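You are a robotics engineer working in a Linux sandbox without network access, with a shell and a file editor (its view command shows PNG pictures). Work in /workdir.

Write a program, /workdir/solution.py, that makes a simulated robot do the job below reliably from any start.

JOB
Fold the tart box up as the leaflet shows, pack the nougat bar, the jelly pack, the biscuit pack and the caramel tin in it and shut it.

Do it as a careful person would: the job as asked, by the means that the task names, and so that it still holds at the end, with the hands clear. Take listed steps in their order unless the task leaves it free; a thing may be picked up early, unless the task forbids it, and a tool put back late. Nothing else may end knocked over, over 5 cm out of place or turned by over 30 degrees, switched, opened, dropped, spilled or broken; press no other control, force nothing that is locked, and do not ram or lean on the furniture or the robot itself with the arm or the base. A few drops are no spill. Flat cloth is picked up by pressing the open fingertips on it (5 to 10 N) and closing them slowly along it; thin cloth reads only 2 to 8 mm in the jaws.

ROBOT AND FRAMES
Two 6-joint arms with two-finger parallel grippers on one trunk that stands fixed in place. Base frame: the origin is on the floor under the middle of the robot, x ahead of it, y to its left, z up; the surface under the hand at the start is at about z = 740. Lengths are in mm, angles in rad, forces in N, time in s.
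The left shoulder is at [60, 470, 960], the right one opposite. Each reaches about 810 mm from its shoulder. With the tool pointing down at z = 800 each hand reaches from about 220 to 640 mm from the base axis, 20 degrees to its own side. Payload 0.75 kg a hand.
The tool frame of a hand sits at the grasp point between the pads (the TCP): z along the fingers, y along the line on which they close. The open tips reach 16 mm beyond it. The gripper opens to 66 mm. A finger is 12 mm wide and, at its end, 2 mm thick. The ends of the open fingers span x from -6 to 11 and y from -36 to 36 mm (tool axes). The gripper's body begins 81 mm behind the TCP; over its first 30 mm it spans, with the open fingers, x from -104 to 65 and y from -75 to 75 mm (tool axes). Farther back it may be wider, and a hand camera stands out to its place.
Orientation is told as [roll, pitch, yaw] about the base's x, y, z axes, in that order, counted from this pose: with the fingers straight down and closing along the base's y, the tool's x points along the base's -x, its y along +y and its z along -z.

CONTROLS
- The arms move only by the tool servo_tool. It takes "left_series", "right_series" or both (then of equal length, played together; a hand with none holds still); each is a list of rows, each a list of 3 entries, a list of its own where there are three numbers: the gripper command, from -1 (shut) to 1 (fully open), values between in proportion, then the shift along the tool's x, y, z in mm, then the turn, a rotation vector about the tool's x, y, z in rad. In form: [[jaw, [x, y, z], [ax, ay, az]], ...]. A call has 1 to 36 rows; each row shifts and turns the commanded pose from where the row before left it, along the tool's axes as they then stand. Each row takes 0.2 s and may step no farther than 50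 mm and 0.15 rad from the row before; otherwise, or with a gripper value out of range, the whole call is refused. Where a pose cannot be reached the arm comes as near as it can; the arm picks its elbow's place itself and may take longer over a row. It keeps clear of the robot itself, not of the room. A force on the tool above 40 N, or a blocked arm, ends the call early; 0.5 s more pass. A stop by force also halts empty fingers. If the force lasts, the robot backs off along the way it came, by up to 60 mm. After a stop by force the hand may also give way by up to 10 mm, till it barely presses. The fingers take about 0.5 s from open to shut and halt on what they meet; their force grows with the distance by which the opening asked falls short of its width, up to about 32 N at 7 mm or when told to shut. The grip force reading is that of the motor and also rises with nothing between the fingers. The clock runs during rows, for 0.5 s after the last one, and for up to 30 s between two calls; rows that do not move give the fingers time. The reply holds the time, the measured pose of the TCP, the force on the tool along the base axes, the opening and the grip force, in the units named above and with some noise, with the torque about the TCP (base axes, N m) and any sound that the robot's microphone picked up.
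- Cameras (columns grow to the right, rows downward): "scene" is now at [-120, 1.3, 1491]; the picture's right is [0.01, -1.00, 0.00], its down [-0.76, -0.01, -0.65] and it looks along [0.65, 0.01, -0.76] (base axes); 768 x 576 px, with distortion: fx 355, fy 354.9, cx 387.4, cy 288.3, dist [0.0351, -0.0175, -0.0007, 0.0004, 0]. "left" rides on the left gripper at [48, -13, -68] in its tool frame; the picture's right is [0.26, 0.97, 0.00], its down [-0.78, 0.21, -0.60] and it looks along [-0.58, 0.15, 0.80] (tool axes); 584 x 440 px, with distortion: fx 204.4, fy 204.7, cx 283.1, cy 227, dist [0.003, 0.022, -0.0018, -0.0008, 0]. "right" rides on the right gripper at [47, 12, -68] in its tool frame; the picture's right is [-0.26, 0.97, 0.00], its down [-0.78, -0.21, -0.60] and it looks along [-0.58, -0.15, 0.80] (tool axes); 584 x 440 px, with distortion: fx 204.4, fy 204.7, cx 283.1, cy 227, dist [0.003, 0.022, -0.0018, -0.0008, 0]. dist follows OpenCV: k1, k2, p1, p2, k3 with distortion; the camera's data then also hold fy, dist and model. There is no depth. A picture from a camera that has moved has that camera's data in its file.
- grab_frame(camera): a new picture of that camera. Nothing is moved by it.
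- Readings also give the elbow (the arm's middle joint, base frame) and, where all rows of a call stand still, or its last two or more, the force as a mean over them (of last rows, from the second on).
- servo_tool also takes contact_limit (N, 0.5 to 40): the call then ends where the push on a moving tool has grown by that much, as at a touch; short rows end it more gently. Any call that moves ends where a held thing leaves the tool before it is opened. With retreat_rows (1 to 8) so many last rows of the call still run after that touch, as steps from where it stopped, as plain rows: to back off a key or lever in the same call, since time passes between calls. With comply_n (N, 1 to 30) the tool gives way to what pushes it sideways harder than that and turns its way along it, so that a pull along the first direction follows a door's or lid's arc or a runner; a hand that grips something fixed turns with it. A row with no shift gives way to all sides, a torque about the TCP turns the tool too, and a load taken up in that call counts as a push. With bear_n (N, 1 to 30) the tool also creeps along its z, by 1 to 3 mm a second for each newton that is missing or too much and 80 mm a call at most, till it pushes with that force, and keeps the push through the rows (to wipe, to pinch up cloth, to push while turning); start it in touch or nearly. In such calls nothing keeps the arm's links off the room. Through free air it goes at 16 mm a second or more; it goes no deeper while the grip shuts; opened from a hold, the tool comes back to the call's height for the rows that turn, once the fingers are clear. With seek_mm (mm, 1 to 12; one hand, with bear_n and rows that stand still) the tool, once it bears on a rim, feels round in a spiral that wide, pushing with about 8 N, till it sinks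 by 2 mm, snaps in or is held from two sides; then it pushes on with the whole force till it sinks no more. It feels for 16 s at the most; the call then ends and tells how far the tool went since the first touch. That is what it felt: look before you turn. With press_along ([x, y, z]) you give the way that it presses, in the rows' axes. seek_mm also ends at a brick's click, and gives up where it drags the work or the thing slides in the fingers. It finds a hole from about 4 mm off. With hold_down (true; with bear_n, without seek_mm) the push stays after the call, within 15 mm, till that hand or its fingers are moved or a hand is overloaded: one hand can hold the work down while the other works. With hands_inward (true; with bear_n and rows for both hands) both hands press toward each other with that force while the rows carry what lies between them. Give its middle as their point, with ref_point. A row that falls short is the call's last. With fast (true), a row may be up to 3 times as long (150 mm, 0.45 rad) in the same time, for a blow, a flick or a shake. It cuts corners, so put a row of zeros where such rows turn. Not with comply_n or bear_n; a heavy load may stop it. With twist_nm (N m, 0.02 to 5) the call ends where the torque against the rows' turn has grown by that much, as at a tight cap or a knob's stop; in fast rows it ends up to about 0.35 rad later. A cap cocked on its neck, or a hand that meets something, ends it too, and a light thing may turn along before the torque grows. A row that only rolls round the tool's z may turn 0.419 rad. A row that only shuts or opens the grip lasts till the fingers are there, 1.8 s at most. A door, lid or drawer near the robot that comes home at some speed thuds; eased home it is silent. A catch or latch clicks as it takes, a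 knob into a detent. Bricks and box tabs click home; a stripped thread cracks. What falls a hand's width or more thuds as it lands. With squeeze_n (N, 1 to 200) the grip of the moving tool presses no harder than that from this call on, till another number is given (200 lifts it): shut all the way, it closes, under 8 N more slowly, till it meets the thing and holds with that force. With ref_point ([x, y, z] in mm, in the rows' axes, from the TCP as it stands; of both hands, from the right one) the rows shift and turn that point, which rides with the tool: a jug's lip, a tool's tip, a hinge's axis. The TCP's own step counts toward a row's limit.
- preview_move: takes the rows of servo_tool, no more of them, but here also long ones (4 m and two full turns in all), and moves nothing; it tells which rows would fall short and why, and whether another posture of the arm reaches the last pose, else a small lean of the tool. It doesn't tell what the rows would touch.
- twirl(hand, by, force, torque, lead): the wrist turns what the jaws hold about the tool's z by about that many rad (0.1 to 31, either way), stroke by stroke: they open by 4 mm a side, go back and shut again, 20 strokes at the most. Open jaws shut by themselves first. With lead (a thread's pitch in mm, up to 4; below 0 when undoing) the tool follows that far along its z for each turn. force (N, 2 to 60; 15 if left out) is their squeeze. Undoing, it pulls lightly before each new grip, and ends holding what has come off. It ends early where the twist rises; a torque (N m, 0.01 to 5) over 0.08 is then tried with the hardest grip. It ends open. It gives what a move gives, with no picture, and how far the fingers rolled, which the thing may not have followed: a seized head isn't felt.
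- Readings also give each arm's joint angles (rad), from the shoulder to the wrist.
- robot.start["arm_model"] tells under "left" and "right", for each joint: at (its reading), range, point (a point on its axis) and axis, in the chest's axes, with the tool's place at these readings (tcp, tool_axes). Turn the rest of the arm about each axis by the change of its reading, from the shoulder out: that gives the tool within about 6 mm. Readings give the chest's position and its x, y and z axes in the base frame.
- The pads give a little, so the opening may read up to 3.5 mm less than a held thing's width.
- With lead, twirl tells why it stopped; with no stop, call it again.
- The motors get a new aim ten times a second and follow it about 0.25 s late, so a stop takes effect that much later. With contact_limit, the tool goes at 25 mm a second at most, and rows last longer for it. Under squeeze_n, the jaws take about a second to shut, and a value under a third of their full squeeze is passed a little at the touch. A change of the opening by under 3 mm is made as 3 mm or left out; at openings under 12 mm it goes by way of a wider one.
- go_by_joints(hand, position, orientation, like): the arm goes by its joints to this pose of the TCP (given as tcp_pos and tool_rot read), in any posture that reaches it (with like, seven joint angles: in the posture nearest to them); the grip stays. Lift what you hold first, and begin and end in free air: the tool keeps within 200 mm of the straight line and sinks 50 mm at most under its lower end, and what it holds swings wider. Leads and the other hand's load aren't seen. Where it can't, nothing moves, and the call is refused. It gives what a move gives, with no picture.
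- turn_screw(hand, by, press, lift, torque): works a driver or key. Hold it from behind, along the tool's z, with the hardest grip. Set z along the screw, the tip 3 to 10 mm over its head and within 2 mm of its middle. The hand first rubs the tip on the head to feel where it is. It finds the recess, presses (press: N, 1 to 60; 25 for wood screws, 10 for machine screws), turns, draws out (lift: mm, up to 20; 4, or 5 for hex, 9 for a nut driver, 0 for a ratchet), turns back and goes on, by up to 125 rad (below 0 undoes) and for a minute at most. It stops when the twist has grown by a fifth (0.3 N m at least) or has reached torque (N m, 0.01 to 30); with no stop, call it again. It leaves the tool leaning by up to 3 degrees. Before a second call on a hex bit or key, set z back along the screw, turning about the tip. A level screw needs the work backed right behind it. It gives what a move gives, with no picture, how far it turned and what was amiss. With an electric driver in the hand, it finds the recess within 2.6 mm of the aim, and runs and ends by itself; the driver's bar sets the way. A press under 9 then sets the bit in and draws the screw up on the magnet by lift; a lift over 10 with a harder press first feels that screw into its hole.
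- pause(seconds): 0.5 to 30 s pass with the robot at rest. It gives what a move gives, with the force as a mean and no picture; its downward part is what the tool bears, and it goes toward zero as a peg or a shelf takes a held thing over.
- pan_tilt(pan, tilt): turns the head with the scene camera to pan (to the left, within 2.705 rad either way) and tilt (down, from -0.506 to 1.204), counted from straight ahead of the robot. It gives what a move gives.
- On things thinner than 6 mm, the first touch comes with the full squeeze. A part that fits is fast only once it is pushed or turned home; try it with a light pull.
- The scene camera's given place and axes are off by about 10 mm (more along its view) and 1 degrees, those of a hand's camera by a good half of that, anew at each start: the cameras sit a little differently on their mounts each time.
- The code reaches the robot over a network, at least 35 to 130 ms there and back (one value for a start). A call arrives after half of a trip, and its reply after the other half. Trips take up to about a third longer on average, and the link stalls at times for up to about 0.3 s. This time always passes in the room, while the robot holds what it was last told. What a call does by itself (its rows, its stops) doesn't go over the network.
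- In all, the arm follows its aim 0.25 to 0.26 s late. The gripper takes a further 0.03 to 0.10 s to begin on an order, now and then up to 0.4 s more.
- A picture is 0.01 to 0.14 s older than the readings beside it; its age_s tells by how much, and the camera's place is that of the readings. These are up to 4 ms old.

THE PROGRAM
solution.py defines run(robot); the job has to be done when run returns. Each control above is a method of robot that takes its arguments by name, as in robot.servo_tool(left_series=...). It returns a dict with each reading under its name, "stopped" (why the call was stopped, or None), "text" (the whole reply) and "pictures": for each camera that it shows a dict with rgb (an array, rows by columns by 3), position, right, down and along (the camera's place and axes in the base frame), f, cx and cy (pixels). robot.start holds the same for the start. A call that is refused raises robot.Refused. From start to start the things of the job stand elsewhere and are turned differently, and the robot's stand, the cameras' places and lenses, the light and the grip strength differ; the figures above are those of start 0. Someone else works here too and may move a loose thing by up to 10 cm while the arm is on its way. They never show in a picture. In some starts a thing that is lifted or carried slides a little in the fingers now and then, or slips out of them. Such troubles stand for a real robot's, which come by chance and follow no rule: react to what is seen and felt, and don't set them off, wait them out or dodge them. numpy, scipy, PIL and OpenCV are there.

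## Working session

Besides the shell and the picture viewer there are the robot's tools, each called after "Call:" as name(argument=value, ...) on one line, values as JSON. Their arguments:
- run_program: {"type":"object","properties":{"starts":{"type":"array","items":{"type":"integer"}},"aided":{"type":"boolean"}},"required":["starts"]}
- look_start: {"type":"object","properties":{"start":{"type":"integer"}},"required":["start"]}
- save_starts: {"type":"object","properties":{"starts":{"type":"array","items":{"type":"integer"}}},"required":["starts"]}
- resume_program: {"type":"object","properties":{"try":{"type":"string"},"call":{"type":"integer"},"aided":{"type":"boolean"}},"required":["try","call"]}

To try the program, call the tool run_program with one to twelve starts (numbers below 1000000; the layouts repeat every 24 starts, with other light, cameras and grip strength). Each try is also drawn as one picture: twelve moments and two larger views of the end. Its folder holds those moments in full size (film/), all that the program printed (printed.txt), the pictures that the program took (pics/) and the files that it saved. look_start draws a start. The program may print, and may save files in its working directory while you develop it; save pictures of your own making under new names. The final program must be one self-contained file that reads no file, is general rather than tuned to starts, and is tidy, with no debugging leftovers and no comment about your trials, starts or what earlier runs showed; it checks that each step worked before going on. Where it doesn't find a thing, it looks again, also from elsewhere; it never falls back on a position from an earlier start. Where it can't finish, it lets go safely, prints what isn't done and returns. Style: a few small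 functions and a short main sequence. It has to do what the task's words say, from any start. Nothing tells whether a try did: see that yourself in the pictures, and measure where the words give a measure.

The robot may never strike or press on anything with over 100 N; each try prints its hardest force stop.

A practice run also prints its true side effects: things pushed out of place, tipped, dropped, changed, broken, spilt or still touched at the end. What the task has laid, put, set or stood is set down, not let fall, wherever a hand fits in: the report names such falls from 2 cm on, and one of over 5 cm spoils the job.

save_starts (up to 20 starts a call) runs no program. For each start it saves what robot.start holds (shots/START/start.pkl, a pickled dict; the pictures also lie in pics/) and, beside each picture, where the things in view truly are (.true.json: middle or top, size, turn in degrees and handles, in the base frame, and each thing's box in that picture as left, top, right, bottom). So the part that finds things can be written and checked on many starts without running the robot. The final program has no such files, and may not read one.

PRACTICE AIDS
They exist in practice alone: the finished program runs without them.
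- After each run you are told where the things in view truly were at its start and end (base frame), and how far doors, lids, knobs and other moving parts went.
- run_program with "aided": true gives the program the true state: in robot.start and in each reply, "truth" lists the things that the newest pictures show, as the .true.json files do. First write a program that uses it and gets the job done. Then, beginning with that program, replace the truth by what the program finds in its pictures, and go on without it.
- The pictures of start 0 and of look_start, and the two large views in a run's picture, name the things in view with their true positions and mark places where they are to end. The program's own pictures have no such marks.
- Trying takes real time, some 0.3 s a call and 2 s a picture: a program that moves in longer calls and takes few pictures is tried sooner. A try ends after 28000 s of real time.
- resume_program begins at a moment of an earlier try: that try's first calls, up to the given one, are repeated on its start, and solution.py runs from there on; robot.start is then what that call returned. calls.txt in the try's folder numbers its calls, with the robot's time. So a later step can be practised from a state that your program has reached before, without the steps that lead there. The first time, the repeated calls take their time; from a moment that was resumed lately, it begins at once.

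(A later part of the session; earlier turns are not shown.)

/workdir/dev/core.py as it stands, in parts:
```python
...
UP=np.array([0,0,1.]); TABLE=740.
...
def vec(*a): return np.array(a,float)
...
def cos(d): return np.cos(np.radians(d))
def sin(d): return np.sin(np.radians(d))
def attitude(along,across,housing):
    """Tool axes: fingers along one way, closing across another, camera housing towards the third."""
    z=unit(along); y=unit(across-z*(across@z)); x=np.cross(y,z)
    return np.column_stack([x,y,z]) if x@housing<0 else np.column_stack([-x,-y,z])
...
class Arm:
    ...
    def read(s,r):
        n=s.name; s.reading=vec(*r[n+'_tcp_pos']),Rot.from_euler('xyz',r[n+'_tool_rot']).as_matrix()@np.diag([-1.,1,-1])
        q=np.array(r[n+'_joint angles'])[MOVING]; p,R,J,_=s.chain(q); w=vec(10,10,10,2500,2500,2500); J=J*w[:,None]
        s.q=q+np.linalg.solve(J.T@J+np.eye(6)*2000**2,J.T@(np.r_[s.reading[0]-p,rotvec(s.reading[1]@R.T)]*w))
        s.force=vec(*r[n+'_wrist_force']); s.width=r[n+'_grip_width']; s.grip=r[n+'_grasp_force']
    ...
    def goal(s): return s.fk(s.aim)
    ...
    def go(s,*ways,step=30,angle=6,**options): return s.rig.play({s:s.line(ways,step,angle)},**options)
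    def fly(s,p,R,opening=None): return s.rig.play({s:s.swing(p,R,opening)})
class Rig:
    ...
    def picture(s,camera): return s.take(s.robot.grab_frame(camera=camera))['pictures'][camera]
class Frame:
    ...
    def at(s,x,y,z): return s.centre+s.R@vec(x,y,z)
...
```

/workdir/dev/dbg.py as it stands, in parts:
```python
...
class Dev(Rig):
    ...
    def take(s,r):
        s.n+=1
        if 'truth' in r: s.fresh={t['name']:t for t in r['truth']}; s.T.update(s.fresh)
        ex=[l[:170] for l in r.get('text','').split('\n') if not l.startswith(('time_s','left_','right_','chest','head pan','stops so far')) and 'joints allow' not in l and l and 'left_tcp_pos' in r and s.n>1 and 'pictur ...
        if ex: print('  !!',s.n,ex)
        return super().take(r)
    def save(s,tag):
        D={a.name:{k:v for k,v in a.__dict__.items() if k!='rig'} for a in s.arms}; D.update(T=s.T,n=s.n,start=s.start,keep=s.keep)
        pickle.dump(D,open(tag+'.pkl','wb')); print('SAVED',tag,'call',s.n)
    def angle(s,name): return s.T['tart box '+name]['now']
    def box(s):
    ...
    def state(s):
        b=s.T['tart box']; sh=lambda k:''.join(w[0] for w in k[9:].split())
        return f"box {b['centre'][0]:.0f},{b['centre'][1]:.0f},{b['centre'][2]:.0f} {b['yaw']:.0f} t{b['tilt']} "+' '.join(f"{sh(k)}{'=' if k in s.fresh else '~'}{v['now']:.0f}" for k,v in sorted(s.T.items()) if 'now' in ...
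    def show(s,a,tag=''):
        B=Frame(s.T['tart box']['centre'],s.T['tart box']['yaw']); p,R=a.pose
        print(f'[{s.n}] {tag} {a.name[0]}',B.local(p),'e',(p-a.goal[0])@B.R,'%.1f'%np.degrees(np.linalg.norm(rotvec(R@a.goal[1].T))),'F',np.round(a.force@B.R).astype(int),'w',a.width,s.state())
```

Call:
resume_program(try="024_start21", call=6, aided=true)

```text
start 21: the program crashed; ended at 79 s after 22 calls; force stops 1, the hardest at 49 N; side effects: none; picture: runs/026_start21/film.png
truly, at the start (base frame, mm): tart box middle [459.0, 6.0, 741.0], turned -170.0 degrees; nougat bar middle [436.0, 375.0, 749.0], turned -77.0 degrees; tart box inside top [459.0, 4.0, 743.0], turned -170.0 degrees; jelly pack middle [598.0, 345.0, 749.0], turned -168.0 degrees; biscuit pack middle [491.0, -494.0, 749.0], turned -168.0 degrees; caramel tin middle [323.0, -387.0, 749.0], turned 152.0 degrees; tart box right back ear middle [368.0, -128.0, 741.0], turned to 0.0 degrees (shut 90.0, open 0.0); tart box right front ear middle [328.0, 102.0, 741.0], turned to -0.0 degrees (shut 90.0, open 0.0); tart box right side middle [348.0, -13.0, 741.0], turned to 0.0 degrees (shut 90.0, open 0.0); tart box wall top middle [434.0, 150.0, 741.0], turned to -0.0 degrees (shut 90.0, open 0.0); tart box inner wall middle [429.0, 178.0, 741.0], turned to 0.0 degrees (shut 90.0, open 0.0); tart box front wall middle [439.0, 121.0, 741.0], turned to -0.0 degrees (shut 90.0, open 0.0); tart box right lid wing middle [398.0, -241.0, 741.0], turned to 0.0 degrees (shut 90.0, open 0.0); tart box back wall middle [479.0, -110.0, 741.0], turned to -0.0 degrees (shut 90.0, open 0.0); tart box lid middle [498.0, -220.0, 741.0], turned to 0.0 degrees (shut 90.0, open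 0.0); tart box left front ear middle [549.0, 141.0, 741.0], turned to -0.0 degrees (shut 90.0, open 0.0)
truly, at the end (base frame, mm): tart box middle [438.0, 68.0, 741.0], turned -176.0 degrees; nougat bar middle [436.0, 375.0, 749.0], turned -77.0 degrees; tart box inside top [438.0, 66.0, 743.0], turned -176.0 degrees; biscuit pack middle [491.0, -494.0, 749.0], turned -168.0 degrees; caramel tin middle [323.0, -387.0, 749.0], turned 152.0 degrees; tart box right side middle [327.0, 59.0, 747.0], turned to 12.8 degrees (shut 90.0, open 0.0); tart box right front ear middle [318.0, 177.0, 747.0], turned to 0.0 degrees (shut 90.0, open 0.0); tart box right back ear middle [336.0, -57.0, 747.0], turned to 0.0 degrees (shut 90.0, open 0.0); tart box front wall middle [430.0, 185.0, 742.0], turned to 0.0 degrees (shut 90.0, open 0.0); tart box back wall middle [447.0, -49.0, 742.0], turned to 0.0 degrees (shut 90.0, open 0.0); tart box wall top middle [427.0, 213.0, 742.0], turned to 0.1 degrees (shut 90.0, open 0.0); tart box inner wall middle [425.0, 242.0, 742.0], turned to 0.0 degrees (shut 90.0, open 0.0); tart box left side middle [550.0, 76.0, 742.0], turned to 0.0 degrees (shut 90.0, open 0.0); tart box left front ear middle [541.0, 193.0, 742.0], turned to 0.0 degrees (shut 90.0, open 0.0); tart box right lid wing middle [354.0, -172.0, 742.0], turned to 0.1 degrees (shut 90.0, open 0.0); tart box left back ear middle [559.0, -40.0, 742.0], turned to 0.0 degrees (shut 90.0, open 0.0)
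truly, parts that move: tart box right back ear turns from 90 (shut) to 0 (open) degrees: 0 at the start, 0 to 0 on the way, 0 at the end; tart box right front ear turns from 90 (shut) to 0 (open) degrees: -0 at the start, -0 to -0 on the way, 0 at the end; tart box right side turns from 90 (shut) to 0 (open) degrees: 0 at the start, 0 to 36.5 on the way, 12.8 at the end; tart box wall top turns from 90 (shut) to 0 (open) degrees: -0 at the start, -0 to 0.1 on the way, 0.1 at the end; tart box inner wall turns from 90 (shut) to 0 (open) degrees: 0 at the start, 0 to 0 on the way, 0 at the end; tart box front wall turns from 90 (shut) to 0 (open) degrees: -0 at the start, -0 to -0 on the way, 0 at the end; tart box right lid wing turns from 90 (shut) to 0 (open) degrees: 0 at the start, 0 to 0.1 on the way, 0.1 at the end; tart box back wall turns from 90 (shut) to 0 (open) degrees: -0 at the start, -0 to -0 on the way, 0 at the end
  !! 6 ['taken']
[9] down a=0.0 S=11 l [108.8 -10.7   1.7] e [-0.1 -0.3  0.3] 0.3 F [-6  7 21] w 65.5 box 438,68,741 -176 t0 
[10] shut l [106.2 -10.7   2. ] e [ 0.3 -0.3  0.5] 0.2 F [ 4 -5 22] w 60.3 box 437,68,741 -176 t0 
[(6, 5.8, 60.3, 8.7, 18), (12, 11.4, 59.8, 9.3, 19)]
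[12]  l [106.  -10.6   7.2] e [ 0.4 -0.3  0.3] 0.4 F [ 5 -8 19] w 59.8 box 437,68,741 -176 t0 rs=11
[13] dwell l [105.7 -10.1   7.4] e [0.2 0.2 0.5] 0.2 F [ 2 -1 22] w 59.5 box 437,68,741 -176 t0 rs=12
rest 0.0
[16] down a=0.0 S=15 l [109.2 -13.    1.9] e [ 0.2 -2.7  0.4] 0.3 F [-6  4 33] w 65.3 box 439,68,741 -176 t0 
[17] shut l [106.7 -12.9   1.8] e [ 1.6 -2.8  0.3] 0.3 F [  6 -11  30] w 59.8 box 437,68,741 -176 t0 
[(6, 6.0, 59.5, 15.8, 26), (10, 9.9, 59.3, 15.1, 25), (13, 12.6, 59.3, 14.8, 26), (16, 15.8, 59.0, 13.6, 26), (19, 18.5, 58.8, 13.7, 26), (22, 21.4, 58.5, 12.4, 26), (26, 24.7, 56.4, 12.6, 26), (30, 28.3, 55.9, 11.7, 26), (35, 32.7, 54.9, 7.9, 27), (40, 36.5, 53.0, 7.2, 28)]
[27]  l [103.7 -12.1  17.6] e [ 4.2 -2.1 -0.6] 1.4 F [ 15 -13  28] w 53.0 box 437,68,741 -176 t0 rs=36
  !! 28 ['stopped in row 2 (left hand): the force on the tool passed its limit at 49 N (the readings are from after the stop); the commanded pose is now the measured one']
Traceback (most recent call last):
  File "solution.py", line 26, in run
    F.go((None,None,66,-UP*5),(None,None,None,UP*0),(F.goal[0]+UP*30,),squeeze_n=200); print('rest',g.angle('right side'))
    ~~~~^^^^^^^^^^^^^^^^^^^^^^^^^^^^^^^^^^^^^^^^^^^^^^^^^^^^^^^^^^^^^^^^^^^^^^^^^^^^^
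  File "/workdir/dev/core.py", line 96, in go
    def go(s,*ways,step=30,angle=6,**options): return s.rig.play({s:s.line(ways,step,angle)},**options)
                                                      ~~~~~~~~~~^^^^^^^^^^^^^^^^^^^^^^^^^^^^^^^^^^^^^^^
  File "/workdir/dev/core.py", line 112, in play
    raise Failed(reply['stopped'] or 'a pose was out of reach')
core.Failed: stopped in row 2 (left hand): the force on the tool passed its limit at 49 N (the readings are from after the stop); the commanded pose is now the measured one
```

```bash
cd /workdir; cat > solution.py <<'E'
import sys; sys.path.insert(0,'/workdir/dev')
from dbg import *
def rolled(hinge,out,housing,inset,tilt,width,press,short=0):
    R=attitude(out*sin(tilt)-UP*cos(tilt),out,housing); half=(out*cos(tilt)+UP*sin(tilt))*width/2
    return hinge-out*inset+half+UP*2*max(0,sin(tilt)),R,max(0,width-short),np.r_[-UP*press,np.cross(-half,-UP*press)]
def corner(L,th): return vec(L*cos(th)+1.5*sin(th),L*sin(th)-1.5*cos(th)-1.5)
def stroke(g,F,hinge,out,hs,L,a,name,S,P,top=45,shut=False,dwell=0):
    way=lambda *k,**o: rolled(hinge,out,hs,*k,**o)
    d=min(61-corner(L,a)[0],24); t0=-3 if a<5 else 0
    p,R,_,_=way(d,t0,66,0)
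    if np.linalg.norm(F.goal[0]-p)>120: F.fly(p+UP*70,R,66)
    F.go((p+UP*70,R,66),(p+UP*10,),step=20); F.go(way(d,t0,66,0),way(d,t0,66,P-6),step=3); g.show(F,f'down a={a} d={d:.0f}')
    v=corner(L,a)+vec(d,0); c=v@vec(-sin(t0),cos(t0)); w0=v@vec(cos(t0),sin(t0))
    def width(t):
        ths=np.arange(0,170,.2); V=corner(L,ths).T+vec(d,0); i=np.argmax(V@vec(-sin(t),cos(t))>=c); return V[i]@vec(cos(t),sin(t)),ths[i]
    F.go(way(d,t0,w0,P,short=12),(None,),squeeze_n=S); log=[]; last=t0
    for t in np.linspace(t0,top,6)[1:]:
        F.go(*[way(d,u,width(u)[0],P,short=12) for u in np.linspace(last,t,5)[1:]],angle=3,step=4); last=t; log.append((round(t),round(width(t)[1]),g.angle(name),round(width(t)[0]),F.width,F.grip,round(F.force[2])))
    print(log); g.show(F,'rolled')
    if shut:
        w=F.width; d2=d
        for k in range(3):
            ws=np.linspace(F.width,max(3,F.width-16),5)[1:]
            F.go(*[way(min(d,(u-3)/cos(top)),top,u,12,short=3) for u in ws],squeeze_n=200); g.show(F,'close')
        if dwell: g.take(robot_.pause(seconds=dwell)); g.show(F,'dwell')
    p,R=F.pose; e=R[:,1]*np.sign(R[:,1]@out); d=(hinge-(p-e*F.width/2))@out; w=F.width
    F.go(way(d,top,w,6),*[way(d+min(3,u-w),top,u,6) for u in np.linspace(w,66,int((66-w)/4)+2)[1:]],squeeze_n=200); g.show(F,'open')
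    F.go(way(d+3,top,66,0),(way(d+3,top,66,0)[0]+UP*10-out*5,),(way(d+3,top,66,0)[0]+UP*70-out*20,)); g.show(F,'off')
def run(robot):
    global robot_; robot_=robot
    g=Dev(robot,resume=('024','dragged')); F,H=g.left,g.right; L=51.5
    for cyc,(S,P,shut,dwell) in enumerate(((15,24,0,0),(11,20,0,0),(11,20,1,0),(11,20,1,30))):
        B=g.box(); stroke(g,F,B.at(86.5,-10,3),B.way(1,0,0),B.way(0,1,0),L,g.angle('right side'),'right side',S,P,45,shut,dwell)
        if cyc==1: g.picture('scene'); g.save('two')
    for i in range(2): g.take(robot.pause(seconds=20)); print(g.angle('right side'))
E
```

```text
(no output)
```

Call:
resume_program(try="024_start21", call=6, aided=true)

```text
start 21: the program crashed; ended at 50 s after 18 calls; force stops 0; side effects: tart box right side is still touched; picture: runs/027_start21/film.png
truly, at the start (base frame, mm): tart box middle [459.0, 6.0, 741.0], turned -170.0 degrees; nougat bar middle [436.0, 375.0, 749.0], turned -77.0 degrees; tart box inside top [459.0, 4.0, 743.0], turned -170.0 degrees; jelly pack middle [598.0, 345.0, 749.0], turned -168.0 degrees; biscuit pack middle [491.0, -494.0, 749.0], turned -168.0 degrees; caramel tin middle [323.0, -387.0, 749.0], turned 152.0 degrees; tart box right back ear middle [368.0, -128.0, 741.0], turned to 0.0 degrees (shut 90.0, open 0.0); tart box right front ear middle [328.0, 102.0, 741.0], turned to -0.0 degrees (shut 90.0, open 0.0); tart box right side middle [348.0, -13.0, 741.0], turned to 0.0 degrees (shut 90.0, open 0.0); tart box wall top middle [434.0, 150.0, 741.0], turned to -0.0 degrees (shut 90.0, open 0.0); tart box inner wall middle [429.0, 178.0, 741.0], turned to 0.0 degrees (shut 90.0, open 0.0); tart box front wall middle [439.0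, 121.0, 741.0], turned to -0.0 degrees (shut 90.0, open 0.0); tart box right lid wing middle [398.0, -241.0, 741.0], turned to 0.0 degrees (shut 90.0, open 0.0); tart box back wall middle [479.0, -110.0, 741.0], turned to -0.0 degrees (shut 90.0, open 0.0); tart box lid middle [498.0, -220.0, 741.0], turned to 0.0 degrees (shut 90.0, open 0.0); tart box left front ear middle [549.0, 141.0, 741.0], turned to -0.0 degrees (shut 90.0, open 0.0)
truly, at the end (base frame, mm): tart box middle [467.0, 72.0, 742.0], turned -176.0 degrees; nougat bar middle [436.0, 375.0, 749.0], turned -77.0 degrees; tart box inside top [467.0, 71.0, 744.0], turned -176.0 degrees; biscuit pack middle [491.0, -494.0, 749.0], turned -168.0 degrees; caramel tin middle [323.0, -387.0, 749.0], turned 152.0 degrees; tart box right side middle [355.0, 65.0, 742.0], turned to 1.4 degrees (shut 90.0, open 0.0); tart box right front ear middle [347.0, 182.0, 742.0], turned to 0.4 degrees (shut 90.0, open 0.0); tart box right back ear middle [363.0, -52.0, 742.0], turned to 0.0 degrees (shut 90.0, open 0.0); tart box front wall middle [459.0, 189.0, 743.0], turned to 0.4 degrees (shut 90.0, open 0.0); tart box back wall middle [475.0, -45.0, 742.0], turned to 0.0 degrees (shut 90.0, open 0.0); tart box wall top middle [457.0, 218.0, 743.0], turned to 0.0 degrees (shut 90.0, open 0.0); tart box inner wall middle [455.0, 246.0, 743.0], turned to 0.0 degrees (shut 90.0, open 0.0); tart box left side middle [579.0, 80.0, 744.0], turned to 0.1 degrees (shut 90.0, open 0.0); tart box right lid wing middle [381.0, -167.0, 742.0], turned to 0.6 degrees (shut 90.0, open 0.0); tart box left front ear middle [571.0, 197.0, 744.0], turned to 1.0 degrees (shut 90.0, open 0.0); tart box left back ear middle [586.0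, -37.0, 744.0], turned to 0.4 degrees (shut 90.0, open 0.0)
truly, parts that move: tart box right back ear turns from 90 (shut) to 0 (open) degrees: 0 at the start, 0 to 0 on the way, 0 at the end; tart box right front ear turns from 90 (shut) to 0 (open) degrees: -0 at the start, -0 to 0.4 on the way, 0.4 at the end; tart box right side turns from 90 (shut) to 0 (open) degrees: 0 at the start, 0 to 20.7 on the way, 1.4 at the end; tart box wall top turns from 90 (shut) to 0 (open) degrees: -0 at the start, -0 to 0.1 on the way, 0 at the end; tart box inner wall turns from 90 (shut) to 0 (open) degrees: 0 at the start, 0 to 0 on the way, 0 at the end; tart box front wall turns from 90 (shut) to 0 (open) degrees: -0 at the start, -0 to 0.4 on the way, 0.4 at the end; tart box right lid wing turns from 90 (shut) to 0 (open) degrees: 0 at the start, 0 to 0.6 on the way, 0.6 at the end; tart box back wall turns from 90 (shut) to 0 (open) degrees: -0 at the start, -2.3 to 0.3 on the way, 0 at the end
  !! 6 ['taken']
[9] down a=0.0 d=10 l [109.8 -10.1   1.7] e [-0.1  0.2  0.4] 0.8 F [-7 11 24] w 65.5 box 438,68,741 -176 t0 
[(7, 11, 11.2, 61, 58.2, 15.3, 21), (16, 23, 20.7, 60, 57.7, 12.8, 23), (26, 34, 3.9, 59, 46.8, 0.1, 20), (35, 45, 3.9, 58, 46.3, 0.1, 21), (45, 56, 4.0, 57, 45.8, 0.0, 22)]
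[15] rolled l [95.  -9.8 20.8] e [ 1.  -0.6 -3.7] 1.4 F [10 -7 22] w 45.8 box 435,69,741 -176 t0 rs=4
[16] open l [102.1  -8.7  27.8] e [-0.7  0.7  0. ] 0.7 F [-14  15  -1] w 65.8 box 439,69,742 -176 t0 rs=4
[17] off l [102.7  -8.8  95.9] e [ 0.7 -0.  -1.9] 0.5 F [ 3 -2 -6] w 66.0 box 458,71,819 -176 t7 bw=-2 rs=4
[19] down a=4.0 d=10 l [123.8  -9.4   1.9] e [-1.2  0.4  0.6] 0.2 F [-2  2 21] w 65.8 box 473,70,742 -177 t0 lfe=1 rs=6
Traceback (most recent call last):
  File "solution.py", line 33, in run
    B=g.box(); stroke(g,F,B.at(86.5,-10,3),B.way(1,0,0),B.way(0,1,0),L,g.angle('right side'),'right side',S,P,45,shut,dwell)
               ~~~~~~^^^^^^^^^^^^^^^^^^^^^^^^^^^^^^^^^^^^^^^^^^^^^^^^^^^^^^^^^^^^^^^^^^^^^^^^^^^^^^^^^^^^^^^^^^^^^^^^^^^^^^^
  File "solution.py", line 18, in stroke
    F.go(*[way(d,u,width(u)[0],P,short=12) for u in np.linspace(last,t,5)[1:]],angle=3,step=4); last=t; log.append((round(t),round(width(t)[1]),g.angle(name),round(width(t)[0]),F.width,F.grip,round(F.force[2])))
    ~~~~^^^^^^^^^^^^^^^^^^^^^^^^^^^^^^^^^^^^^^^^^^^^^^^^^^^^^^^^^^^^^^^^^^^^^^^^^^^^^^^^^^^^^^
  File "/workdir/dev/core.py", line 96, in go
    def go(s,*ways,step=30,angle=6,**options): return s.rig.play({s:s.line(ways,step,angle)},**options)
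                                                                    ~~~~~~^^^^^^^^^^^^^^^^^
  File "/workdir/dev/core.py", line 76, in line
    if miss>3: raise Failed(f'the {s.name} hand cannot reach {np.round(p+(P-p)*t)} {np.round(q,2)}')
               ^^^^^^^^^^^^^^^^^^^^^^^^^^^^^^^^^^^^^^^^^^^^^^^^^^^^^^^^^^^^^^^^^^^^^^^^^^^^^^^^^^^^^
core.Failed: the left hand cannot reach [360.  74. 763.] [ 0.7  1.2  0.6  0.5  1.8 -0.8]
```

```bash
cd /workdir; ls runs/027_start21/film; cat runs/027_start21/calls.txt | tail -14
```

```text
00_17s.png
01_17s.png
02_17s.png
03_23s.png
04_30s.png
05_30s.png
06_35s.png
07_35s.png
08_42s.png
09_48s.png
10_48s.png
11_50s.png
11 26.5 s servo_tool
12 28.0 s servo_tool
13 29.9 s servo_tool
14 31.4 s servo_tool
15 32.8 s servo_tool
16 35.5 s servo_tool
17 37.4 s servo_tool
18 40.2 s servo_tool
19 42.3 s servo_tool
20 43.7 s servo_tool
21 45.1 s servo_tool
22 46.7 s servo_tool
23 48.1 s servo_tool
24 49.6 s servo_tool
```

View /workdir/runs/027_start21/film.png

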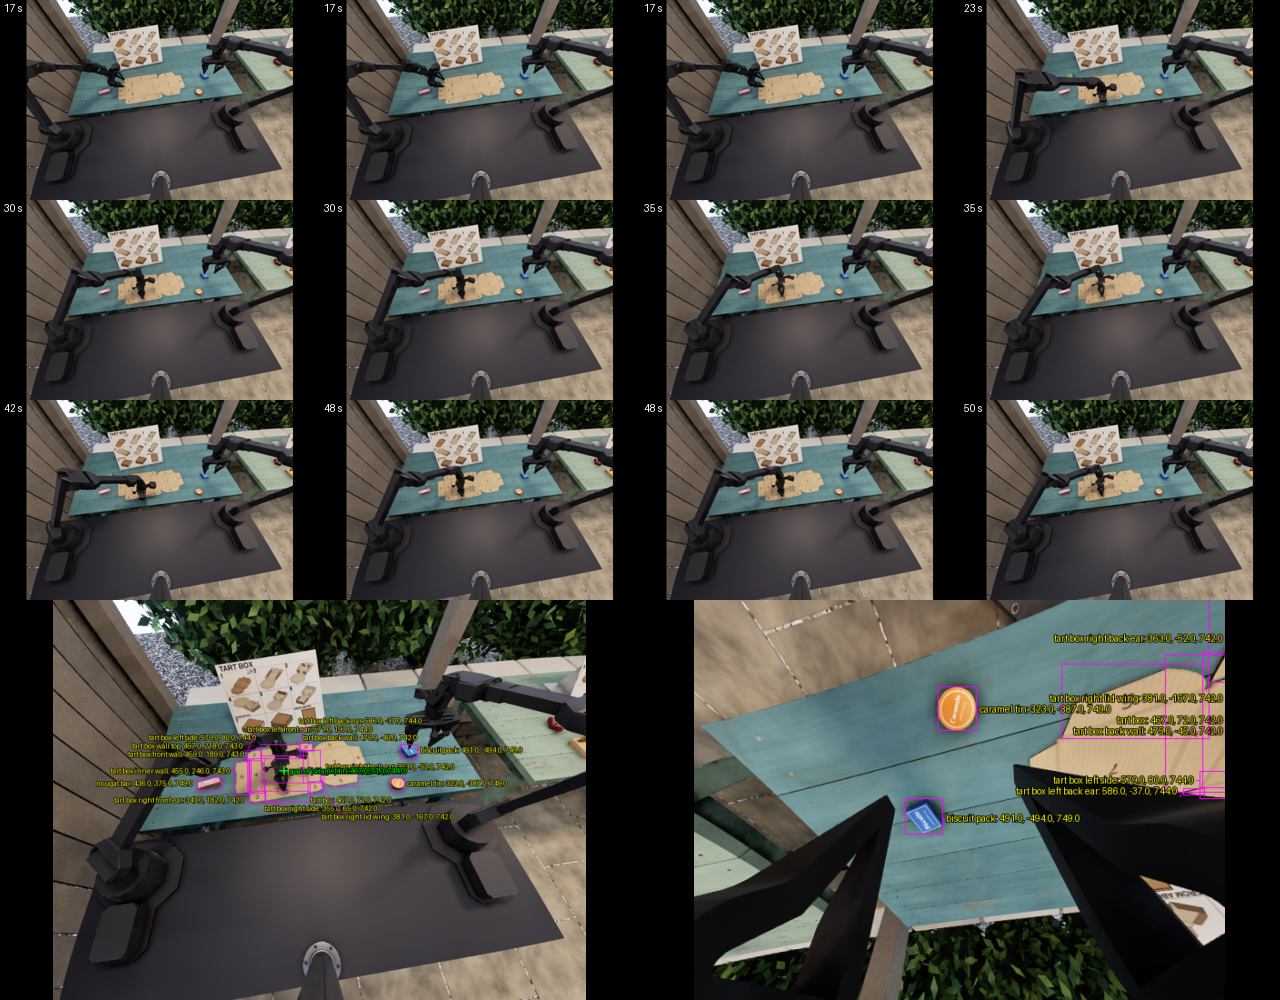

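```bash
cd /workdir; cat > solution.py <<'E'
import sys; sys.path.insert(0,'/workdir/dev')
from dbg import *
def rolled(hinge,out,housing,inset,tilt,width,press,short=0):
    R=attitude(out*sin(tilt)-UP*cos(tilt),out,housing); half=(out*cos(tilt)+UP*sin(tilt))*width/2
    return hinge-out*inset+half+UP*2*max(0,sin(tilt)),R,max(0,width-short),np.r_[-UP*press,np.cross(-half,-UP*press)]
def corner(L,th): return vec(L*cos(th)+1.5*sin(th),L*sin(th)-1.5*cos(th)-1.5)
def stroke(g,F,hinge,out,hs,L,a,name,S,P,targets,dwell):
    way=lambda *k,**o: rolled(hinge,out,hs,*k,**o)
    d=min(62-corner(L,a)[0],24); t0=-2.7 if a<5 else 0
    p,R,_,_=way(d,t0,66,0)
    if np.linalg.norm(F.goal[0]-p)>120: F.fly(p+UP*70,R,66)
    F.go((p+UP*50,R,66),(p+UP*10,),step=20); F.go(way(d,t0,66,0),way(d,t0,66,P-6),step=3)
    v=corner(L,a)+vec(d,0); c=v@vec(-sin(t0),cos(t0))
    def geo(th):
        v=corner(L,th)+vec(d,0); r=np.linalg.norm(v); return np.degrees(np.arctan2(v[1],v[0])-np.arcsin(c/r)),np.sqrt(r*r-c*c)
    F.go(way(d,*geo(a),P,short=9),(None,),squeeze_n=S); log=[]; last=a
    for th in targets:
        F.go(*[way(d,*geo(u),P,short=9) for u in np.linspace(last,th,4)[1:]],angle=2,step=3); last=th; x=g.angle(name)
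        if dwell: g.take(robot_.pause(seconds=dwell))
        log.append((round(th),x,g.angle(name),F.width,F.grip))
        if g.angle(name)<th-6: break
    print(a,log); t=geo(last)[0]; w=F.width
    F.go(way(d,t,w,4),*[way(d,t,u,4) for u in np.linspace(w,66,3)[1:]],squeeze_n=200)
    F.go(way(d,t,66,0),(way(d,t,66,0)[0]+UP*50,)); x=g.angle(name); g.take(robot_.pause(seconds=10)); print('  rest',x,g.angle(name),g.state())
def run(robot):
    global robot_; robot_=robot
    g=Dev(robot,resume=('024','dragged')); F,H=g.left,g.right; L=51.5
    for S,P,ts,dwell in ((14,20,(10,17),0),(14,20,(10,17),30),(13,20,(15,20,25),20),(11,18,(20,30,40),0),(11,18,(30,40),30)):
        B=g.box(); stroke(g,F,B.at(86.5,-10,3),B.way(1,0,0),B.way(0,1,0),L,g.angle('right side'),'right side',S,P,ts,dwell)
E
```

```text
(no output)
```

Call:
resume_program(try="024_start21", call=6, aided=true)

```text
start 21: the program ran to its end; ended at 321 s after 50 calls; force stops 0; side effects: none; picture: runs/028_start21/film.png
truly, at the start (base frame, mm): tart box middle [459.0, 6.0, 741.0], turned -170.0 degrees; nougat bar middle [436.0, 375.0, 749.0], turned -77.0 degrees; tart box inside top [459.0, 4.0, 743.0], turned -170.0 degrees; jelly pack middle [598.0, 345.0, 749.0], turned -168.0 degrees; biscuit pack middle [491.0, -494.0, 749.0], turned -168.0 degrees; caramel tin middle [323.0, -387.0, 749.0], turned 152.0 degrees; tart box right back ear middle [368.0, -128.0, 741.0], turned to 0.0 degrees (shut 90.0, open 0.0); tart box right front ear middle [328.0, 102.0, 741.0], turned to -0.0 degrees (shut 90.0, open 0.0); tart box right side middle [348.0, -13.0, 741.0], turned to 0.0 degrees (shut 90.0, open 0.0); tart box wall top middle [434.0, 150.0, 741.0],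 turned to -0.0 degrees (shut 90.0, open 0.0); tart box inner wall middle [429.0, 178.0, 741.0], turned to 0.0 degrees (shut 90.0, open 0.0); tart box front wall middle [439.0, 121.0, 741.0], turned to -0.0 degrees (shut 90.0, open 0.0); tart box right lid wing middle [398.0, -241.0, 741.0], turned to 0.0 degrees (shut 90.0, open 0.0); tart box back wall middle [479.0, -110.0, 741.0], turned to -0.0 degrees (shut 90.0, open 0.0); tart box lid middle [498.0, -220.0, 741.0], turned to 0.0 degrees (shut 90.0, open 0.0); tart box left front ear middle [549.0, 141.0, 741.0], turned to -0.0 degrees (shut 90.0, open 0.0)
truly, at the end (base frame, mm): tart box middle [455.0, 63.0, 742.0], turned -176.0 degrees; nougat bar middle [436.0, 375.0, 749.0], turned -77.0 degrees; tart box inside top [455.0, 61.0, 743.0], turned -176.0 degrees; jelly pack middle [598.0, 345.0, 749.0], turned -168.0 degrees; biscuit pack middle [491.0, -494.0, 749.0], turned -168.0 degrees; caramel tin middle [323.0, -387.0, 749.0], turned 152.0 degrees; tart box right side middle [344.0, 55.0, 750.0], turned to 18.4 degrees (shut 90.0, open 0.0); tart box right front ear middle [336.0, 172.0, 750.0], turned to 0.0 degrees (shut 90.0, open 0.0); tart box right back ear middle [352.0, -61.0, 750.0], turned to 0.0 degrees (shut 90.0, open 0.0); tart box front wall middle [446.0, 180.0, 742.0], turned to 0.1 degrees (shut 90.0, open 0.0); tart box back wall middle [463.0, -54.0, 742.0], turned to 0.0 degrees (shut 90.0, open 0.0); tart box wall top middle [444.0, 209.0, 742.0], turned to 0.0 degrees (shut 90.0, open 0.0); tart box inner wall middle [442.0, 237.0, 742.0], turned to -0.0 degrees (shut 90.0, open 0.0); tart box left side middle [566.0, 71.0, 742.0], turned to 0.0 degrees (shut 90.0, open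 0.0); tart box right lid wing middle [369.0, -176.0, 742.0], turned to 0.0 degrees (shut 90.0, open 0.0); tart box left front ear middle [558.0, 188.0, 742.0], turned to 0.0 degrees (shut 90.0, open 0.0)
truly, parts that move: tart box right back ear turns from 90 (shut) to 0 (open) degrees: 0 at the start, 0 to 0 on the way, 0 at the end; tart box right front ear turns from 90 (shut) to 0 (open) degrees: -0 at the start, -0 to -0 on the way, 0 at the end; tart box right side turns from 90 (shut) to 0 (open) degrees: 0 at the start, 0 to 37.8 on the way, 18.4 at the end; tart box wall top turns from 90 (shut) to 0 (open) degrees: -0 at the start, -0 to 0.1 on the way, 0 at the end; tart box inner wall turns from 90 (shut) to 0 (open) degrees: 0 at the start, 0 to 0 on the way, -0 at the end; tart box front wall turns from 90 (shut) to 0 (open) degrees: -0 at the start, -0 to 0.2 on the way, 0.1 at the end; tart box right lid wing turns from 90 (shut) to 0 (open) degrees: 0 at the start, 0 to 0 on the way, 0 at the end; tart box back wall turns from 90 (shut) to 0 (open) degrees: -0 at the start, -0 to -0 on the way, 0 at the end
  !! 6 ['taken']
0.0 [(10, 10.1, 10.1, 59.3, 12.3), (17, 16.8, 16.8, 58.8, 12.6)]
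  rest 1.4 1.4 box 439,67,742 -176 t0 rs=1
1.4 [(10, 9.7, 10.2, 58.5, 12.1), (17, 16.3, 16.5, 58.0, 11.5)]
  rest 3.6 3.6 box 441,66,742 -176 t0 rs=4
3.6 [(15, 15.4, 15.5, 59.3, 11.3), (20, 19.9, 20.1, 58.5, 12.9), (25, 24.5, 24.8, 58.0, 10.6)]
  rest 9.6 9.6 box 442,65,742 -175 t0 rs=10
9.6 [(20, 20.0, 20.0, 58.8, 9.9), (30, 29.7, 29.7, 57.7, 9.5), (40, 36.3, 36.3, 52.0, 5.8)]
  rest 14.0 14.0 box 448,64,742 -176 t0 rs=14
14.0 [(30, 30.1, 30.1, 57.2, 8.7), (40, 37.6, 37.8, 52.3, 5.5)]
  rest 18.4 18.4 box 455,63,742 -176 t0 rs=18
```

```bash
cd /workdir; cat > dev/st.py <<'E'
from dbg import *
class Flap:
    """Plane geometry of a hand rolling about its inner fingertip beside a crease."""
    def __init__(s,hand,hinge,out,housing,L): s.hand,s.hinge,s.out,s.housing,s.L=hand,hinge,out,housing,L
    def way(s,inset,tilt,width,press,short=0):
        R=attitude(s.out*sin(tilt)-UP*cos(tilt),s.out,s.housing); half=(s.out*cos(tilt)+UP*sin(tilt))*width/2
        return s.hinge-s.out*inset+half+UP*2*max(0,sin(tilt)),R,max(0,width-short),np.r_[-UP*press,np.cross(-half,-UP*press)]
    def edge(s,th): return vec(s.L*cos(th)+1.5*sin(th),s.L*sin(th)-1.5*cos(th)-1.5)
    def inset(s):
        p,R=s.hand.pose; return (s.hinge-p)@s.out+abs(R[:,1]@s.out)*s.hand.width/2
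    def follow(s,d,tilt,c):
        ths=np.arange(0,170,.2); V=s.edge(ths).T+vec(d,0); i=np.argmax(V@vec(-sin(tilt),cos(tilt))>=c); return V[i]@vec(cos(tilt),sin(tilt)),ths[i]
def stroke(g,f,a,name,S,P,tilts,dwell,shut=False):
    F=f.hand; d=min(62-f.edge(a)[0],22); t=-2.7
    p,R,_,_=f.way(d,t,66,0)
    if np.linalg.norm(F.goal[0]-p)>120: F.fly(p+UP*70,R,66)
    F.go((p+UP*60,R,66),(p+UP*10,),step=20); F.go(f.way(d,t,66,0),f.way(d,t,66,P-6),step=3)
    v=f.edge(a)+vec(d,0); c=v@vec(-sin(t),cos(t)); w=v@vec(cos(t),sin(t))
    F.go(f.way(d,t,w-1,P,9),(None,),squeeze_n=S); log=[]
    for T in tilts:
        slack=F.width-f.follow(d,t,c)[0]; d0=f.inset()
        F.go(*[f.way(d0,u,f.follow(d,u,c)[0]+slack,P,8) for u in np.linspace(t,T,4)[1:]],angle=2.5,step=3,squeeze_n=max(3,S-P*sin(max(T,0))*.6)); t=T
        log.append(f'{T}:{f.follow(d,t,c)[1]:.0f}/{g.angle(name):.0f} w{F.width:.0f} g{F.grip:.0f} d{f.inset():.0f} z{F.force[2]:.0f}')
    print(a,' | '.join(log))
    if shut:
        while F.width>6:
            w=F.width; d0=f.inset(); ws=np.linspace(w,max(2,w-12),4)[1:]
            F.go(*[f.way(min(d0,(u-2)/cos(t)),t,u,8,4) for u in ws],squeeze_n=25); print(f'   close {g.angle(name):.0f} w{F.width:.0f} g{F.grip:.0f} d{f.inset():.0f}',np.round(F.force))
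            if F.width>w-3: break
    for i in range(int(np.ceil(dwell/30))): g.take(g.robot.pause(seconds=min(30,dwell)))
    top=g.angle(name); d0=f.inset(); w=F.width; n=int(max((66-w)/3.5,t/3))+1
    F.go(*[f.way(d0+3*k*shut,t*(1-k),w+(66-w)*k,8) for k in np.linspace(0,1,n+1)[1:]],squeeze_n=200)
    F.go((None,None,None,UP*0),(F.goal[0]+UP*60,)); print('  top',top,'rest',g.angle(name),g.state())
E
cat > solution.py <<'E'
import sys; sys.path.insert(0,'/workdir/dev')
from st import *
def run(robot):
    g=Dev(robot,resume=('024','dragged')); F,H=g.left,g.right; name='right side'
    for S,P,ts,dwell,shut in ((13,18,(6,9,11),20,0),(12,16,(8,16,24,32,40),10,0),(9,14,(10,20,30,40),10,0),(8,12,(15,30,45),0,1),(8,12,(15,30,45),10,1),(8,12,(15,30,45),30,1),(8,12,(15,30,45),90,1)):
        B=g.box(); stroke(g,Flap(F,B.at(86.5,-10,3),B.way(1,0,0),B.way(0,1,0),51.5),g.angle(name),name,S,P,ts,dwell,shut)
E
```

```text
(no output)
```

Call:
resume_program(try="024_start21", call=6, aided=true)

```text
start 21: the program ran to its end; ended at 323 s after 76 calls; force stops 0; side effects: none; picture: runs/029_start21/film.png
truly, at the start (base frame, mm): tart box middle [459.0, 6.0, 741.0], turned -170.0 degrees; nougat bar middle [436.0, 375.0, 749.0], turned -77.0 degrees; tart box inside top [459.0, 4.0, 743.0], turned -170.0 degrees; jelly pack middle [598.0, 345.0, 749.0], turned -168.0 degrees; biscuit pack middle [491.0, -494.0, 749.0], turned -168.0 degrees; caramel tin middle [323.0, -387.0, 749.0], turned 152.0 degrees; tart box right back ear middle [368.0, -128.0, 741.0], turned to 0.0 degrees (shut 90.0, open 0.0); tart box right front ear middle [328.0, 102.0, 741.0], turned to -0.0 degrees (shut 90.0, open 0.0); tart box right side middle [348.0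, -13.0, 741.0], turned to 0.0 degrees (shut 90.0, open 0.0); tart box wall top middle [434.0, 150.0, 741.0], turned to -0.0 degrees (shut 90.0, open 0.0); tart box inner wall middle [429.0, 178.0, 741.0], turned to 0.0 degrees (shut 90.0, open 0.0); tart box front wall middle [439.0, 121.0, 741.0], turned to -0.0 degrees (shut 90.0, open 0.0); tart box right lid wing middle [398.0, -241.0, 741.0], turned to 0.0 degrees (shut 90.0, open 0.0); tart box back wall middle [479.0, -110.0, 741.0], turned to -0.0 degrees (shut 90.0, open 0.0); tart box lid middle [498.0, -220.0, 741.0], turned to 0.0 degrees (shut 90.0, open 0.0); tart box left front ear middle [549.0, 141.0, 741.0], turned to -0.0 degrees (shut 90.0, open 0.0)
truly, at the end (base frame, mm): tart box middle [428.0, 72.0, 742.0], turned -175.0 degrees; nougat bar middle [436.0, 375.0, 749.0], turned -77.0 degrees; tart box inside top [429.0, 70.0, 743.0], turned -175.0 degrees; biscuit pack middle [491.0, -494.0, 749.0], turned -168.0 degrees; caramel tin middle [323.0, -387.0, 749.0], turned 152.0 degrees; tart box right side middle [317.0, 63.0, 742.0], turned to 0.0 degrees (shut 90.0, open 0.0); tart box right front ear middle [307.0, 180.0, 742.0], turned to 0.0 degrees (shut 90.0, open 0.0); tart box right back ear middle [327.0, -54.0, 742.0], turned to 0.1 degrees (shut 90.0, open 0.0); tart box front wall middle [418.0, 189.0, 742.0], turned to 0.0 degrees (shut 90.0, open 0.0); tart box back wall middle [438.0, -45.0, 741.0], turned to -0.0 degrees (shut 90.0, open 0.0); tart box wall top middle [416.0, 218.0, 742.0], turned to 0.0 degrees (shut 90.0, open 0.0); tart box inner wall middle [414.0, 246.0, 742.0], turned to -0.0 degrees (shut 90.0, open 0.0); tart box left side middle [540.0, 82.0, 742.0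], turned to 0.0 degrees (shut 90.0, open 0.0); tart box right lid wing middle [347.0, -168.0, 742.0], turned to 0.0 degrees (shut 90.0, open 0.0); tart box left front ear middle [530.0, 199.0, 742.0], turned to 0.0 degrees (shut 90.0, open 0.0); tart box left back ear middle [550.0, -35.0, 742.0], turned to 0.0 degrees (shut 90.0, open 0.0)
truly, parts that move: tart box right back ear turns from 90 (shut) to 0 (open) degrees: 0 at the start, 0 to 0.1 on the way, 0.1 at the end; tart box right front ear turns from 90 (shut) to 0 (open) degrees: -0 at the start, -0 to -0 on the way, 0 at the end; tart box right side turns from 90 (shut) to 0 (open) degrees: 0 at the start, 0 to 13.3 on the way, 0 at the end; tart box wall top turns from 90 (shut) to 0 (open) degrees: -0 at the start, -0 to 0.1 on the way, 0 at the end; tart box inner wall turns from 90 (shut) to 0 (open) degrees: 0 at the start, 0 to 0 on the way, -0 at the end; tart box front wall turns from 90 (shut) to 0 (open) degrees: -0 at the start, -0 to 0.1 on the way, 0 at the end; tart box right lid wing turns from 90 (shut) to 0 (open) degrees: 0 at the start, 0 to 0 on the way, 0 at the end; tart box back wall turns from 90 (shut) to 0 (open) degrees: -0 at the start, -0 to -0 on the way, -0 at the end
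  !! 6 ['taken']
0.0 6:11/10 w59 g10 d8 z16 | 9:14/13 w59 g10 d8 z18 | 11:17/0 w52 g0 d7 z16
  top 0.0 rest 0.0 box 436,69,742 -176 t0 
0.0 8:13/12 w58 g9 d7 z15 | 16:23/0 w50 g0 d6 z14 | 24:32/0 w40 g0 d4 z16 | 32:41/0 w31 g0 d2 z17 | 40:51/0 w21 g0 d1 z16
  top 0.0 rest 0.0 box 431,70,742 -176 t0 
0.0 10:15/0 w56 g0 d8 z15 | 20:27/0 w48 g0 d5 z14 | 30:39/0 w38 g0 d3 z14 | 40:51/0 w28 g0 d1 z14
  top 0.1 rest 0.1 box 425,72,742 -175 t0 
0.1 15:21/0 w50 g0 d6 z10 | 30:39/0 w40 g0 d3 z11 | 45:56/0 w30 g0 d1 z14
   close 0 w12 g0 d-2 [-15.  13.  12.]
   close 0 w0 g21 d-5 [-13.  13.  14.]
  top 0.0 rest 0.1 box 427,72,742 -175 t0 
0.1 15:21/0 w50 g0 d5 z10 | 30:39/0 w39 g0 d3 z12 | 45:56/0 w29 g0 d1 z13
   close 0 w12 g0 d-3 [-16.  14.  12.]
   close 0 w0 g6 d-6 [-16.  15.  13.]
  top 0.5 rest 0.2 box 428,72,742 -175 t0 
0.2 15:22/0 w52 g0 d6 z12 | 30:39/0 w42 g0 d4 z12 | 45:56/0 w32 g0 d1 z14
   close 0 w15 g0 d-2 [-16.  14.  12.]
   close 0 w0 g5 d-5 [-15.  14.  13.]
  top 0.3 rest 0.1 box 428,72,742 -175 t0 
0.1 15:21/0 w49 g0 d4 z11 | 30:39/0 w40 g0 d2 z14 | 45:56/0 w29 g0 d-0 z11
   close 0 w13 g0 d-4 [-15.  14.  12.]
   close 0 w0 g12 d-8 [-14.  13.  12.]
  top 0.0 rest 0.0 box 428,72,742 -175 t0
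```

```bash
cd /workdir; wc -l runs/01[5-9]*/printed.txt runs/02[0-2]*/printed.txt; cut -c1-170 runs/021_start19/printed.txt | head -50
```

```text
   31 runs/015_start21/printed.txt
   20 runs/016_start21/printed.txt
   37 runs/017_start19/printed.txt
   19 runs/018_start21/printed.txt
   80 runs/019_start21/printed.txt
   28 runs/020_start19/printed.txt
   24 runs/021_start19/printed.txt
    8 runs/022_start21/printed.txt
  247 total
15 0 t0 ls=10.5 F [-0.5  8.  -9.2] [-9.  -0.5 -6.5]
     -> t0 ls=1.1
30 0 0 ls=17.6 F [ -4.    0.3 -10.1] [-8.8 -2.  -9.7]
     -> 0 ls=4.1
60 0 0 ls=43.5 F [-6.8 -3.3 -6. ] [-9.5 -0.5 -5.4]
     -> 0 ls=17.6
90 0 0 ls=72.1 F [-9.3 -9.3  0.8] [-6.8  0.3 -3.5]
     -> 0 ls=30.8
120 0 0 ls=105.4 F [-8.4 -8.3  4.6] [-4.6  2.9  2.1]
     -> 0 ls=42.2
150 0 0 lbe=-3.2 ls=136.8 lfe=-3.2 F [-10.4 -10.9  10. ] [-2.5  2.5  6.1]
     -> 0 lbe=-0.8 ls=60.3 lfe=-0.8
150 20 0 lbe=-12.2 ls=140.5 lfe=-12.2 F [-6.7 -6.2  9. ] [-0.6  2.3  3.9]
     -> 0 lbe=-0.4 ls=68.3 lfe=-0.4
175 0 0 lbe=-17.0 ls=142.8 lfe=-17.1 F [-17.7 -21.   24.7] [-2.6  4.3 18.8]
     -> 0 lbe=-4.8 ls=60.7 lfe=-4.8
  !! 33 ['stopped in row 8 (right hand): the force on the tool passed its limit at 40 N (the readings are from after the stop); the commanded pose is now the measured one
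190 0 0 lbe=-23.4 ls=144.4 lfe=-23.4 F [-2.2 -3.3  4.7] [0. 0. 0.]
     -> 0 lbe=-8.8 ls=63.6 lfe=-8.6
190 20 t0 lbe=-8.8 ls=85.9 lfe=-8.6 F [-3.8 -6.1  5.5] [2.6 3.4 5.7]
     -> t0 lbe=-8.8 ls=85.7 lfe=-8.6
box 473,59,741 10 t0 lbe=-8.8 ls=85.7 lfe=-8.6
box 473,59,741 10 t0 lbe=-8.8 ls=85.7 lfe=-8.6
box 473,59,741 10 t0 lbe=-8.8 ls=85.7 lfe=-8.6
```

```bash
cd /workdir; python3 - <<'E'
s=open('dev/st.py').read()
s=s.replace("squeeze_n=max(3,S-P*sin(max(T,0))*.6)); t=T","squeeze_n=max(4,S-P*sin(max(T-15,0))*.8)); t=T")
s=s.replace("z{F.force[2]:.0f}')\n","z{F.force[2]:.0f}')\n        if F.grip<1 and g.angle(name)<f.follow(d,t,c)[1]-12: shut=dwell=0; break\n")
s=s.replace("F.go((p+UP*60,R,66),(p+UP*10,),step=20); F.go(f.way(d,t,66,0),f.way(d,t,66,P-6),step=3)","F.go((p+UP*max(12,F.goal[0][2]-p[2]),R,66),(p+UP*8,),(p+UP*3,),f.way(d,t,66,0),f.way(d,t,66,P-6),step=20)")
s=s.replace("(F.goal[0]+UP*60,)); print","(F.goal[0]+UP*12,)); print")
open('dev/st.py','w').write(s)
E
cat > solution.py <<'E'
import sys; sys.path.insert(0,'/workdir/dev')
from st import *
def run(robot):
    g=Dev(robot,resume=('024','dragged')); F,H=g.left,g.right; name='right side'
    for S,P,ts,dwell,shut in ((15.5,22,(6,9,11.5),6,0),(14,20,(10,17,24,32),0,0),(10,15,(13,26,40),0,0),(8,12,(22,45),0,1),(8,12,(22,45),20,1)):
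        B=g.box(); stroke(g,Flap(F,B.at(86.5,-10,3),B.way(1,0,0),B.way(0,1,0),51.5),g.angle(name),name,S,P,ts,dwell,shut)
        g.save('s%d'%g.n)
E
```

```text
(no output)
```

Call:
resume_program(try="024_start21", call=6, aided=true)

```text
start 21: the program ran to its end; ended at 71 s after 28 calls; force stops 0; side effects: none; picture: runs/030_start21/film.png
truly, at the start (base frame, mm): tart box middle [459.0, 6.0, 741.0], turned -170.0 degrees; nougat bar middle [436.0, 375.0, 749.0], turned -77.0 degrees; tart box inside top [459.0, 4.0, 743.0], turned -170.0 degrees; jelly pack middle [598.0, 345.0, 749.0], turned -168.0 degrees; biscuit pack middle [491.0, -494.0, 749.0], turned -168.0 degrees; caramel tin middle [323.0, -387.0, 749.0], turned 152.0 degrees; tart box right back ear middle [368.0, -128.0, 741.0], turned to 0.0 degrees (shut 90.0, open 0.0); tart box right front ear middle [328.0, 102.0, 741.0], turned to -0.0 degrees (shut 90.0, open 0.0); tart box right side middle [348.0, -13.0, 741.0], turned to 0.0 degrees (shut 90.0, open 0.0); tart box wall top middle [434.0, 150.0, 741.0], turned to -0.0 degrees (shut 90.0, open 0.0); tart box inner wall middle [429.0, 178.0, 741.0], turned to 0.0 degrees (shut 90.0, open 0.0); tart box front wall middle [439.0, 121.0, 741.0], turned to -0.0 degrees (shut 90.0, open 0.0); tart box right lid wing middle [398.0, -241.0, 741.0], turned to 0.0 degrees (shut 90.0, open 0.0); tart box back wall middle [479.0, -110.0, 741.0], turned to -0.0 degrees (shut 90.0, open 0.0); tart box lid middle [498.0, -220.0, 741.0], turned to 0.0 degrees (shut 90.0, open 0.0); tart box left front ear middle [549.0, 141.0, 741.0], turned to -0.0 degrees (shut 90.0, open 0.0)
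truly, at the end (base frame, mm): tart box middle [434.0, 69.0, 742.0], turned -176.0 degrees; nougat bar middle [436.0, 375.0, 749.0], turned -77.0 degrees; tart box inside top [435.0, 68.0, 743.0], turned -176.0 degrees; jelly pack middle [598.0, 345.0, 749.0], turned -168.0 degrees; biscuit pack middle [491.0, -494.0, 749.0], turned -168.0 degrees; caramel tin middle [323.0, -387.0, 749.0], turned 152.0 degrees; tart box right side middle [323.0, 61.0, 742.0], turned to 0.4 degrees (shut 90.0, open 0.0); tart box right front ear middle [314.0, 178.0, 742.0], turned to 0.0 degrees (shut 90.0, open 0.0); tart box right back ear middle [331.0, -55.0, 742.0], turned to 0.0 degrees (shut 90.0, open 0.0); tart box front wall middle [426.0, 186.0, 742.0], turned to 0.0 degrees (shut 90.0, open 0.0); tart box back wall middle [443.0, -48.0, 741.0], turned to -0.0 degrees (shut 90.0, open 0.0); tart box wall top middle [424.0, 215.0, 742.0], turned to 0.1 degrees (shut 90.0, open 0.0); tart box inner wall middle [422.0, 243.0, 742.0], turned to 0.0 degrees (shut 90.0, open 0.0); tart box left side middle [546.0, 77.0, 742.0], turned to 0.0 degrees (shut 90.0, open 0.0); tart box right lid wing middle [350.0, -170.0, 742.0], turned to 0.0 degrees (shut 90.0, open 0.0); tart box left front ear middle [538.0, 195.0, 742.0], turned to 0.0 degrees (shut 90.0, open 0.0)
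truly, parts that move: tart box right back ear turns from 90 (shut) to 0 (open) degrees: 0 at the start, 0 to 0 on the way, 0 at the end; tart box right front ear turns from 90 (shut) to 0 (open) degrees: -0 at the start, -0 to -0 on the way, 0 at the end; tart box right side turns from 90 (shut) to 0 (open) degrees: 0 at the start, 0 to 14.8 on the way, 0.4 at the end; tart box wall top turns from 90 (shut) to 0 (open) degrees: -0 at the start, -0 to 0.1 on the way, 0.1 at the end; tart box inner wall turns from 90 (shut) to 0 (open) degrees: 0 at the start, 0 to 0 on the way, 0 at the end; tart box front wall turns from 90 (shut) to 0 (open) degrees: -0 at the start, -0 to -0 on the way, 0 at the end; tart box right lid wing turns from 90 (shut) to 0 (open) degrees: 0 at the start, 0 to 0 on the way, 0 at the end; tart box back wall turns from 90 (shut) to 0 (open) degrees: -0 at the start, -0 to -0 on the way, -0 at the end
  !! 6 ['taken']
0.0 6:11/9 w55 g10 d4 z24 | 9:14/0 w49 g0 d1 z19
  top 0.0 rest 0.0 box 438,68,742 -176 t0 
SAVED s13 call 13
0.0 10:15/15 w58 g12 d7 z20 | 17:24/0 w50 g0 d6 z18
  top 0.0 rest 0.0 box 436,69,742 -176 t0 
SAVED s19 call 19
0.0 13:19/0 w48 g0 d5 z15
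  top 0.2 rest 0.2 box 435,70,742 -176 t0 
SAVED s24 call 24
0.2 22:30/0 w48 g0 d5 z13
  top 0.3 rest 0.3 box 435,70,742 -176 t0 
SAVED s29 call 29
0.3 22:30/0 w49 g0 d7 z12
  top 0.4 rest 0.4 box 434,69,742 -176 t0 
SAVED s34 call 34
```

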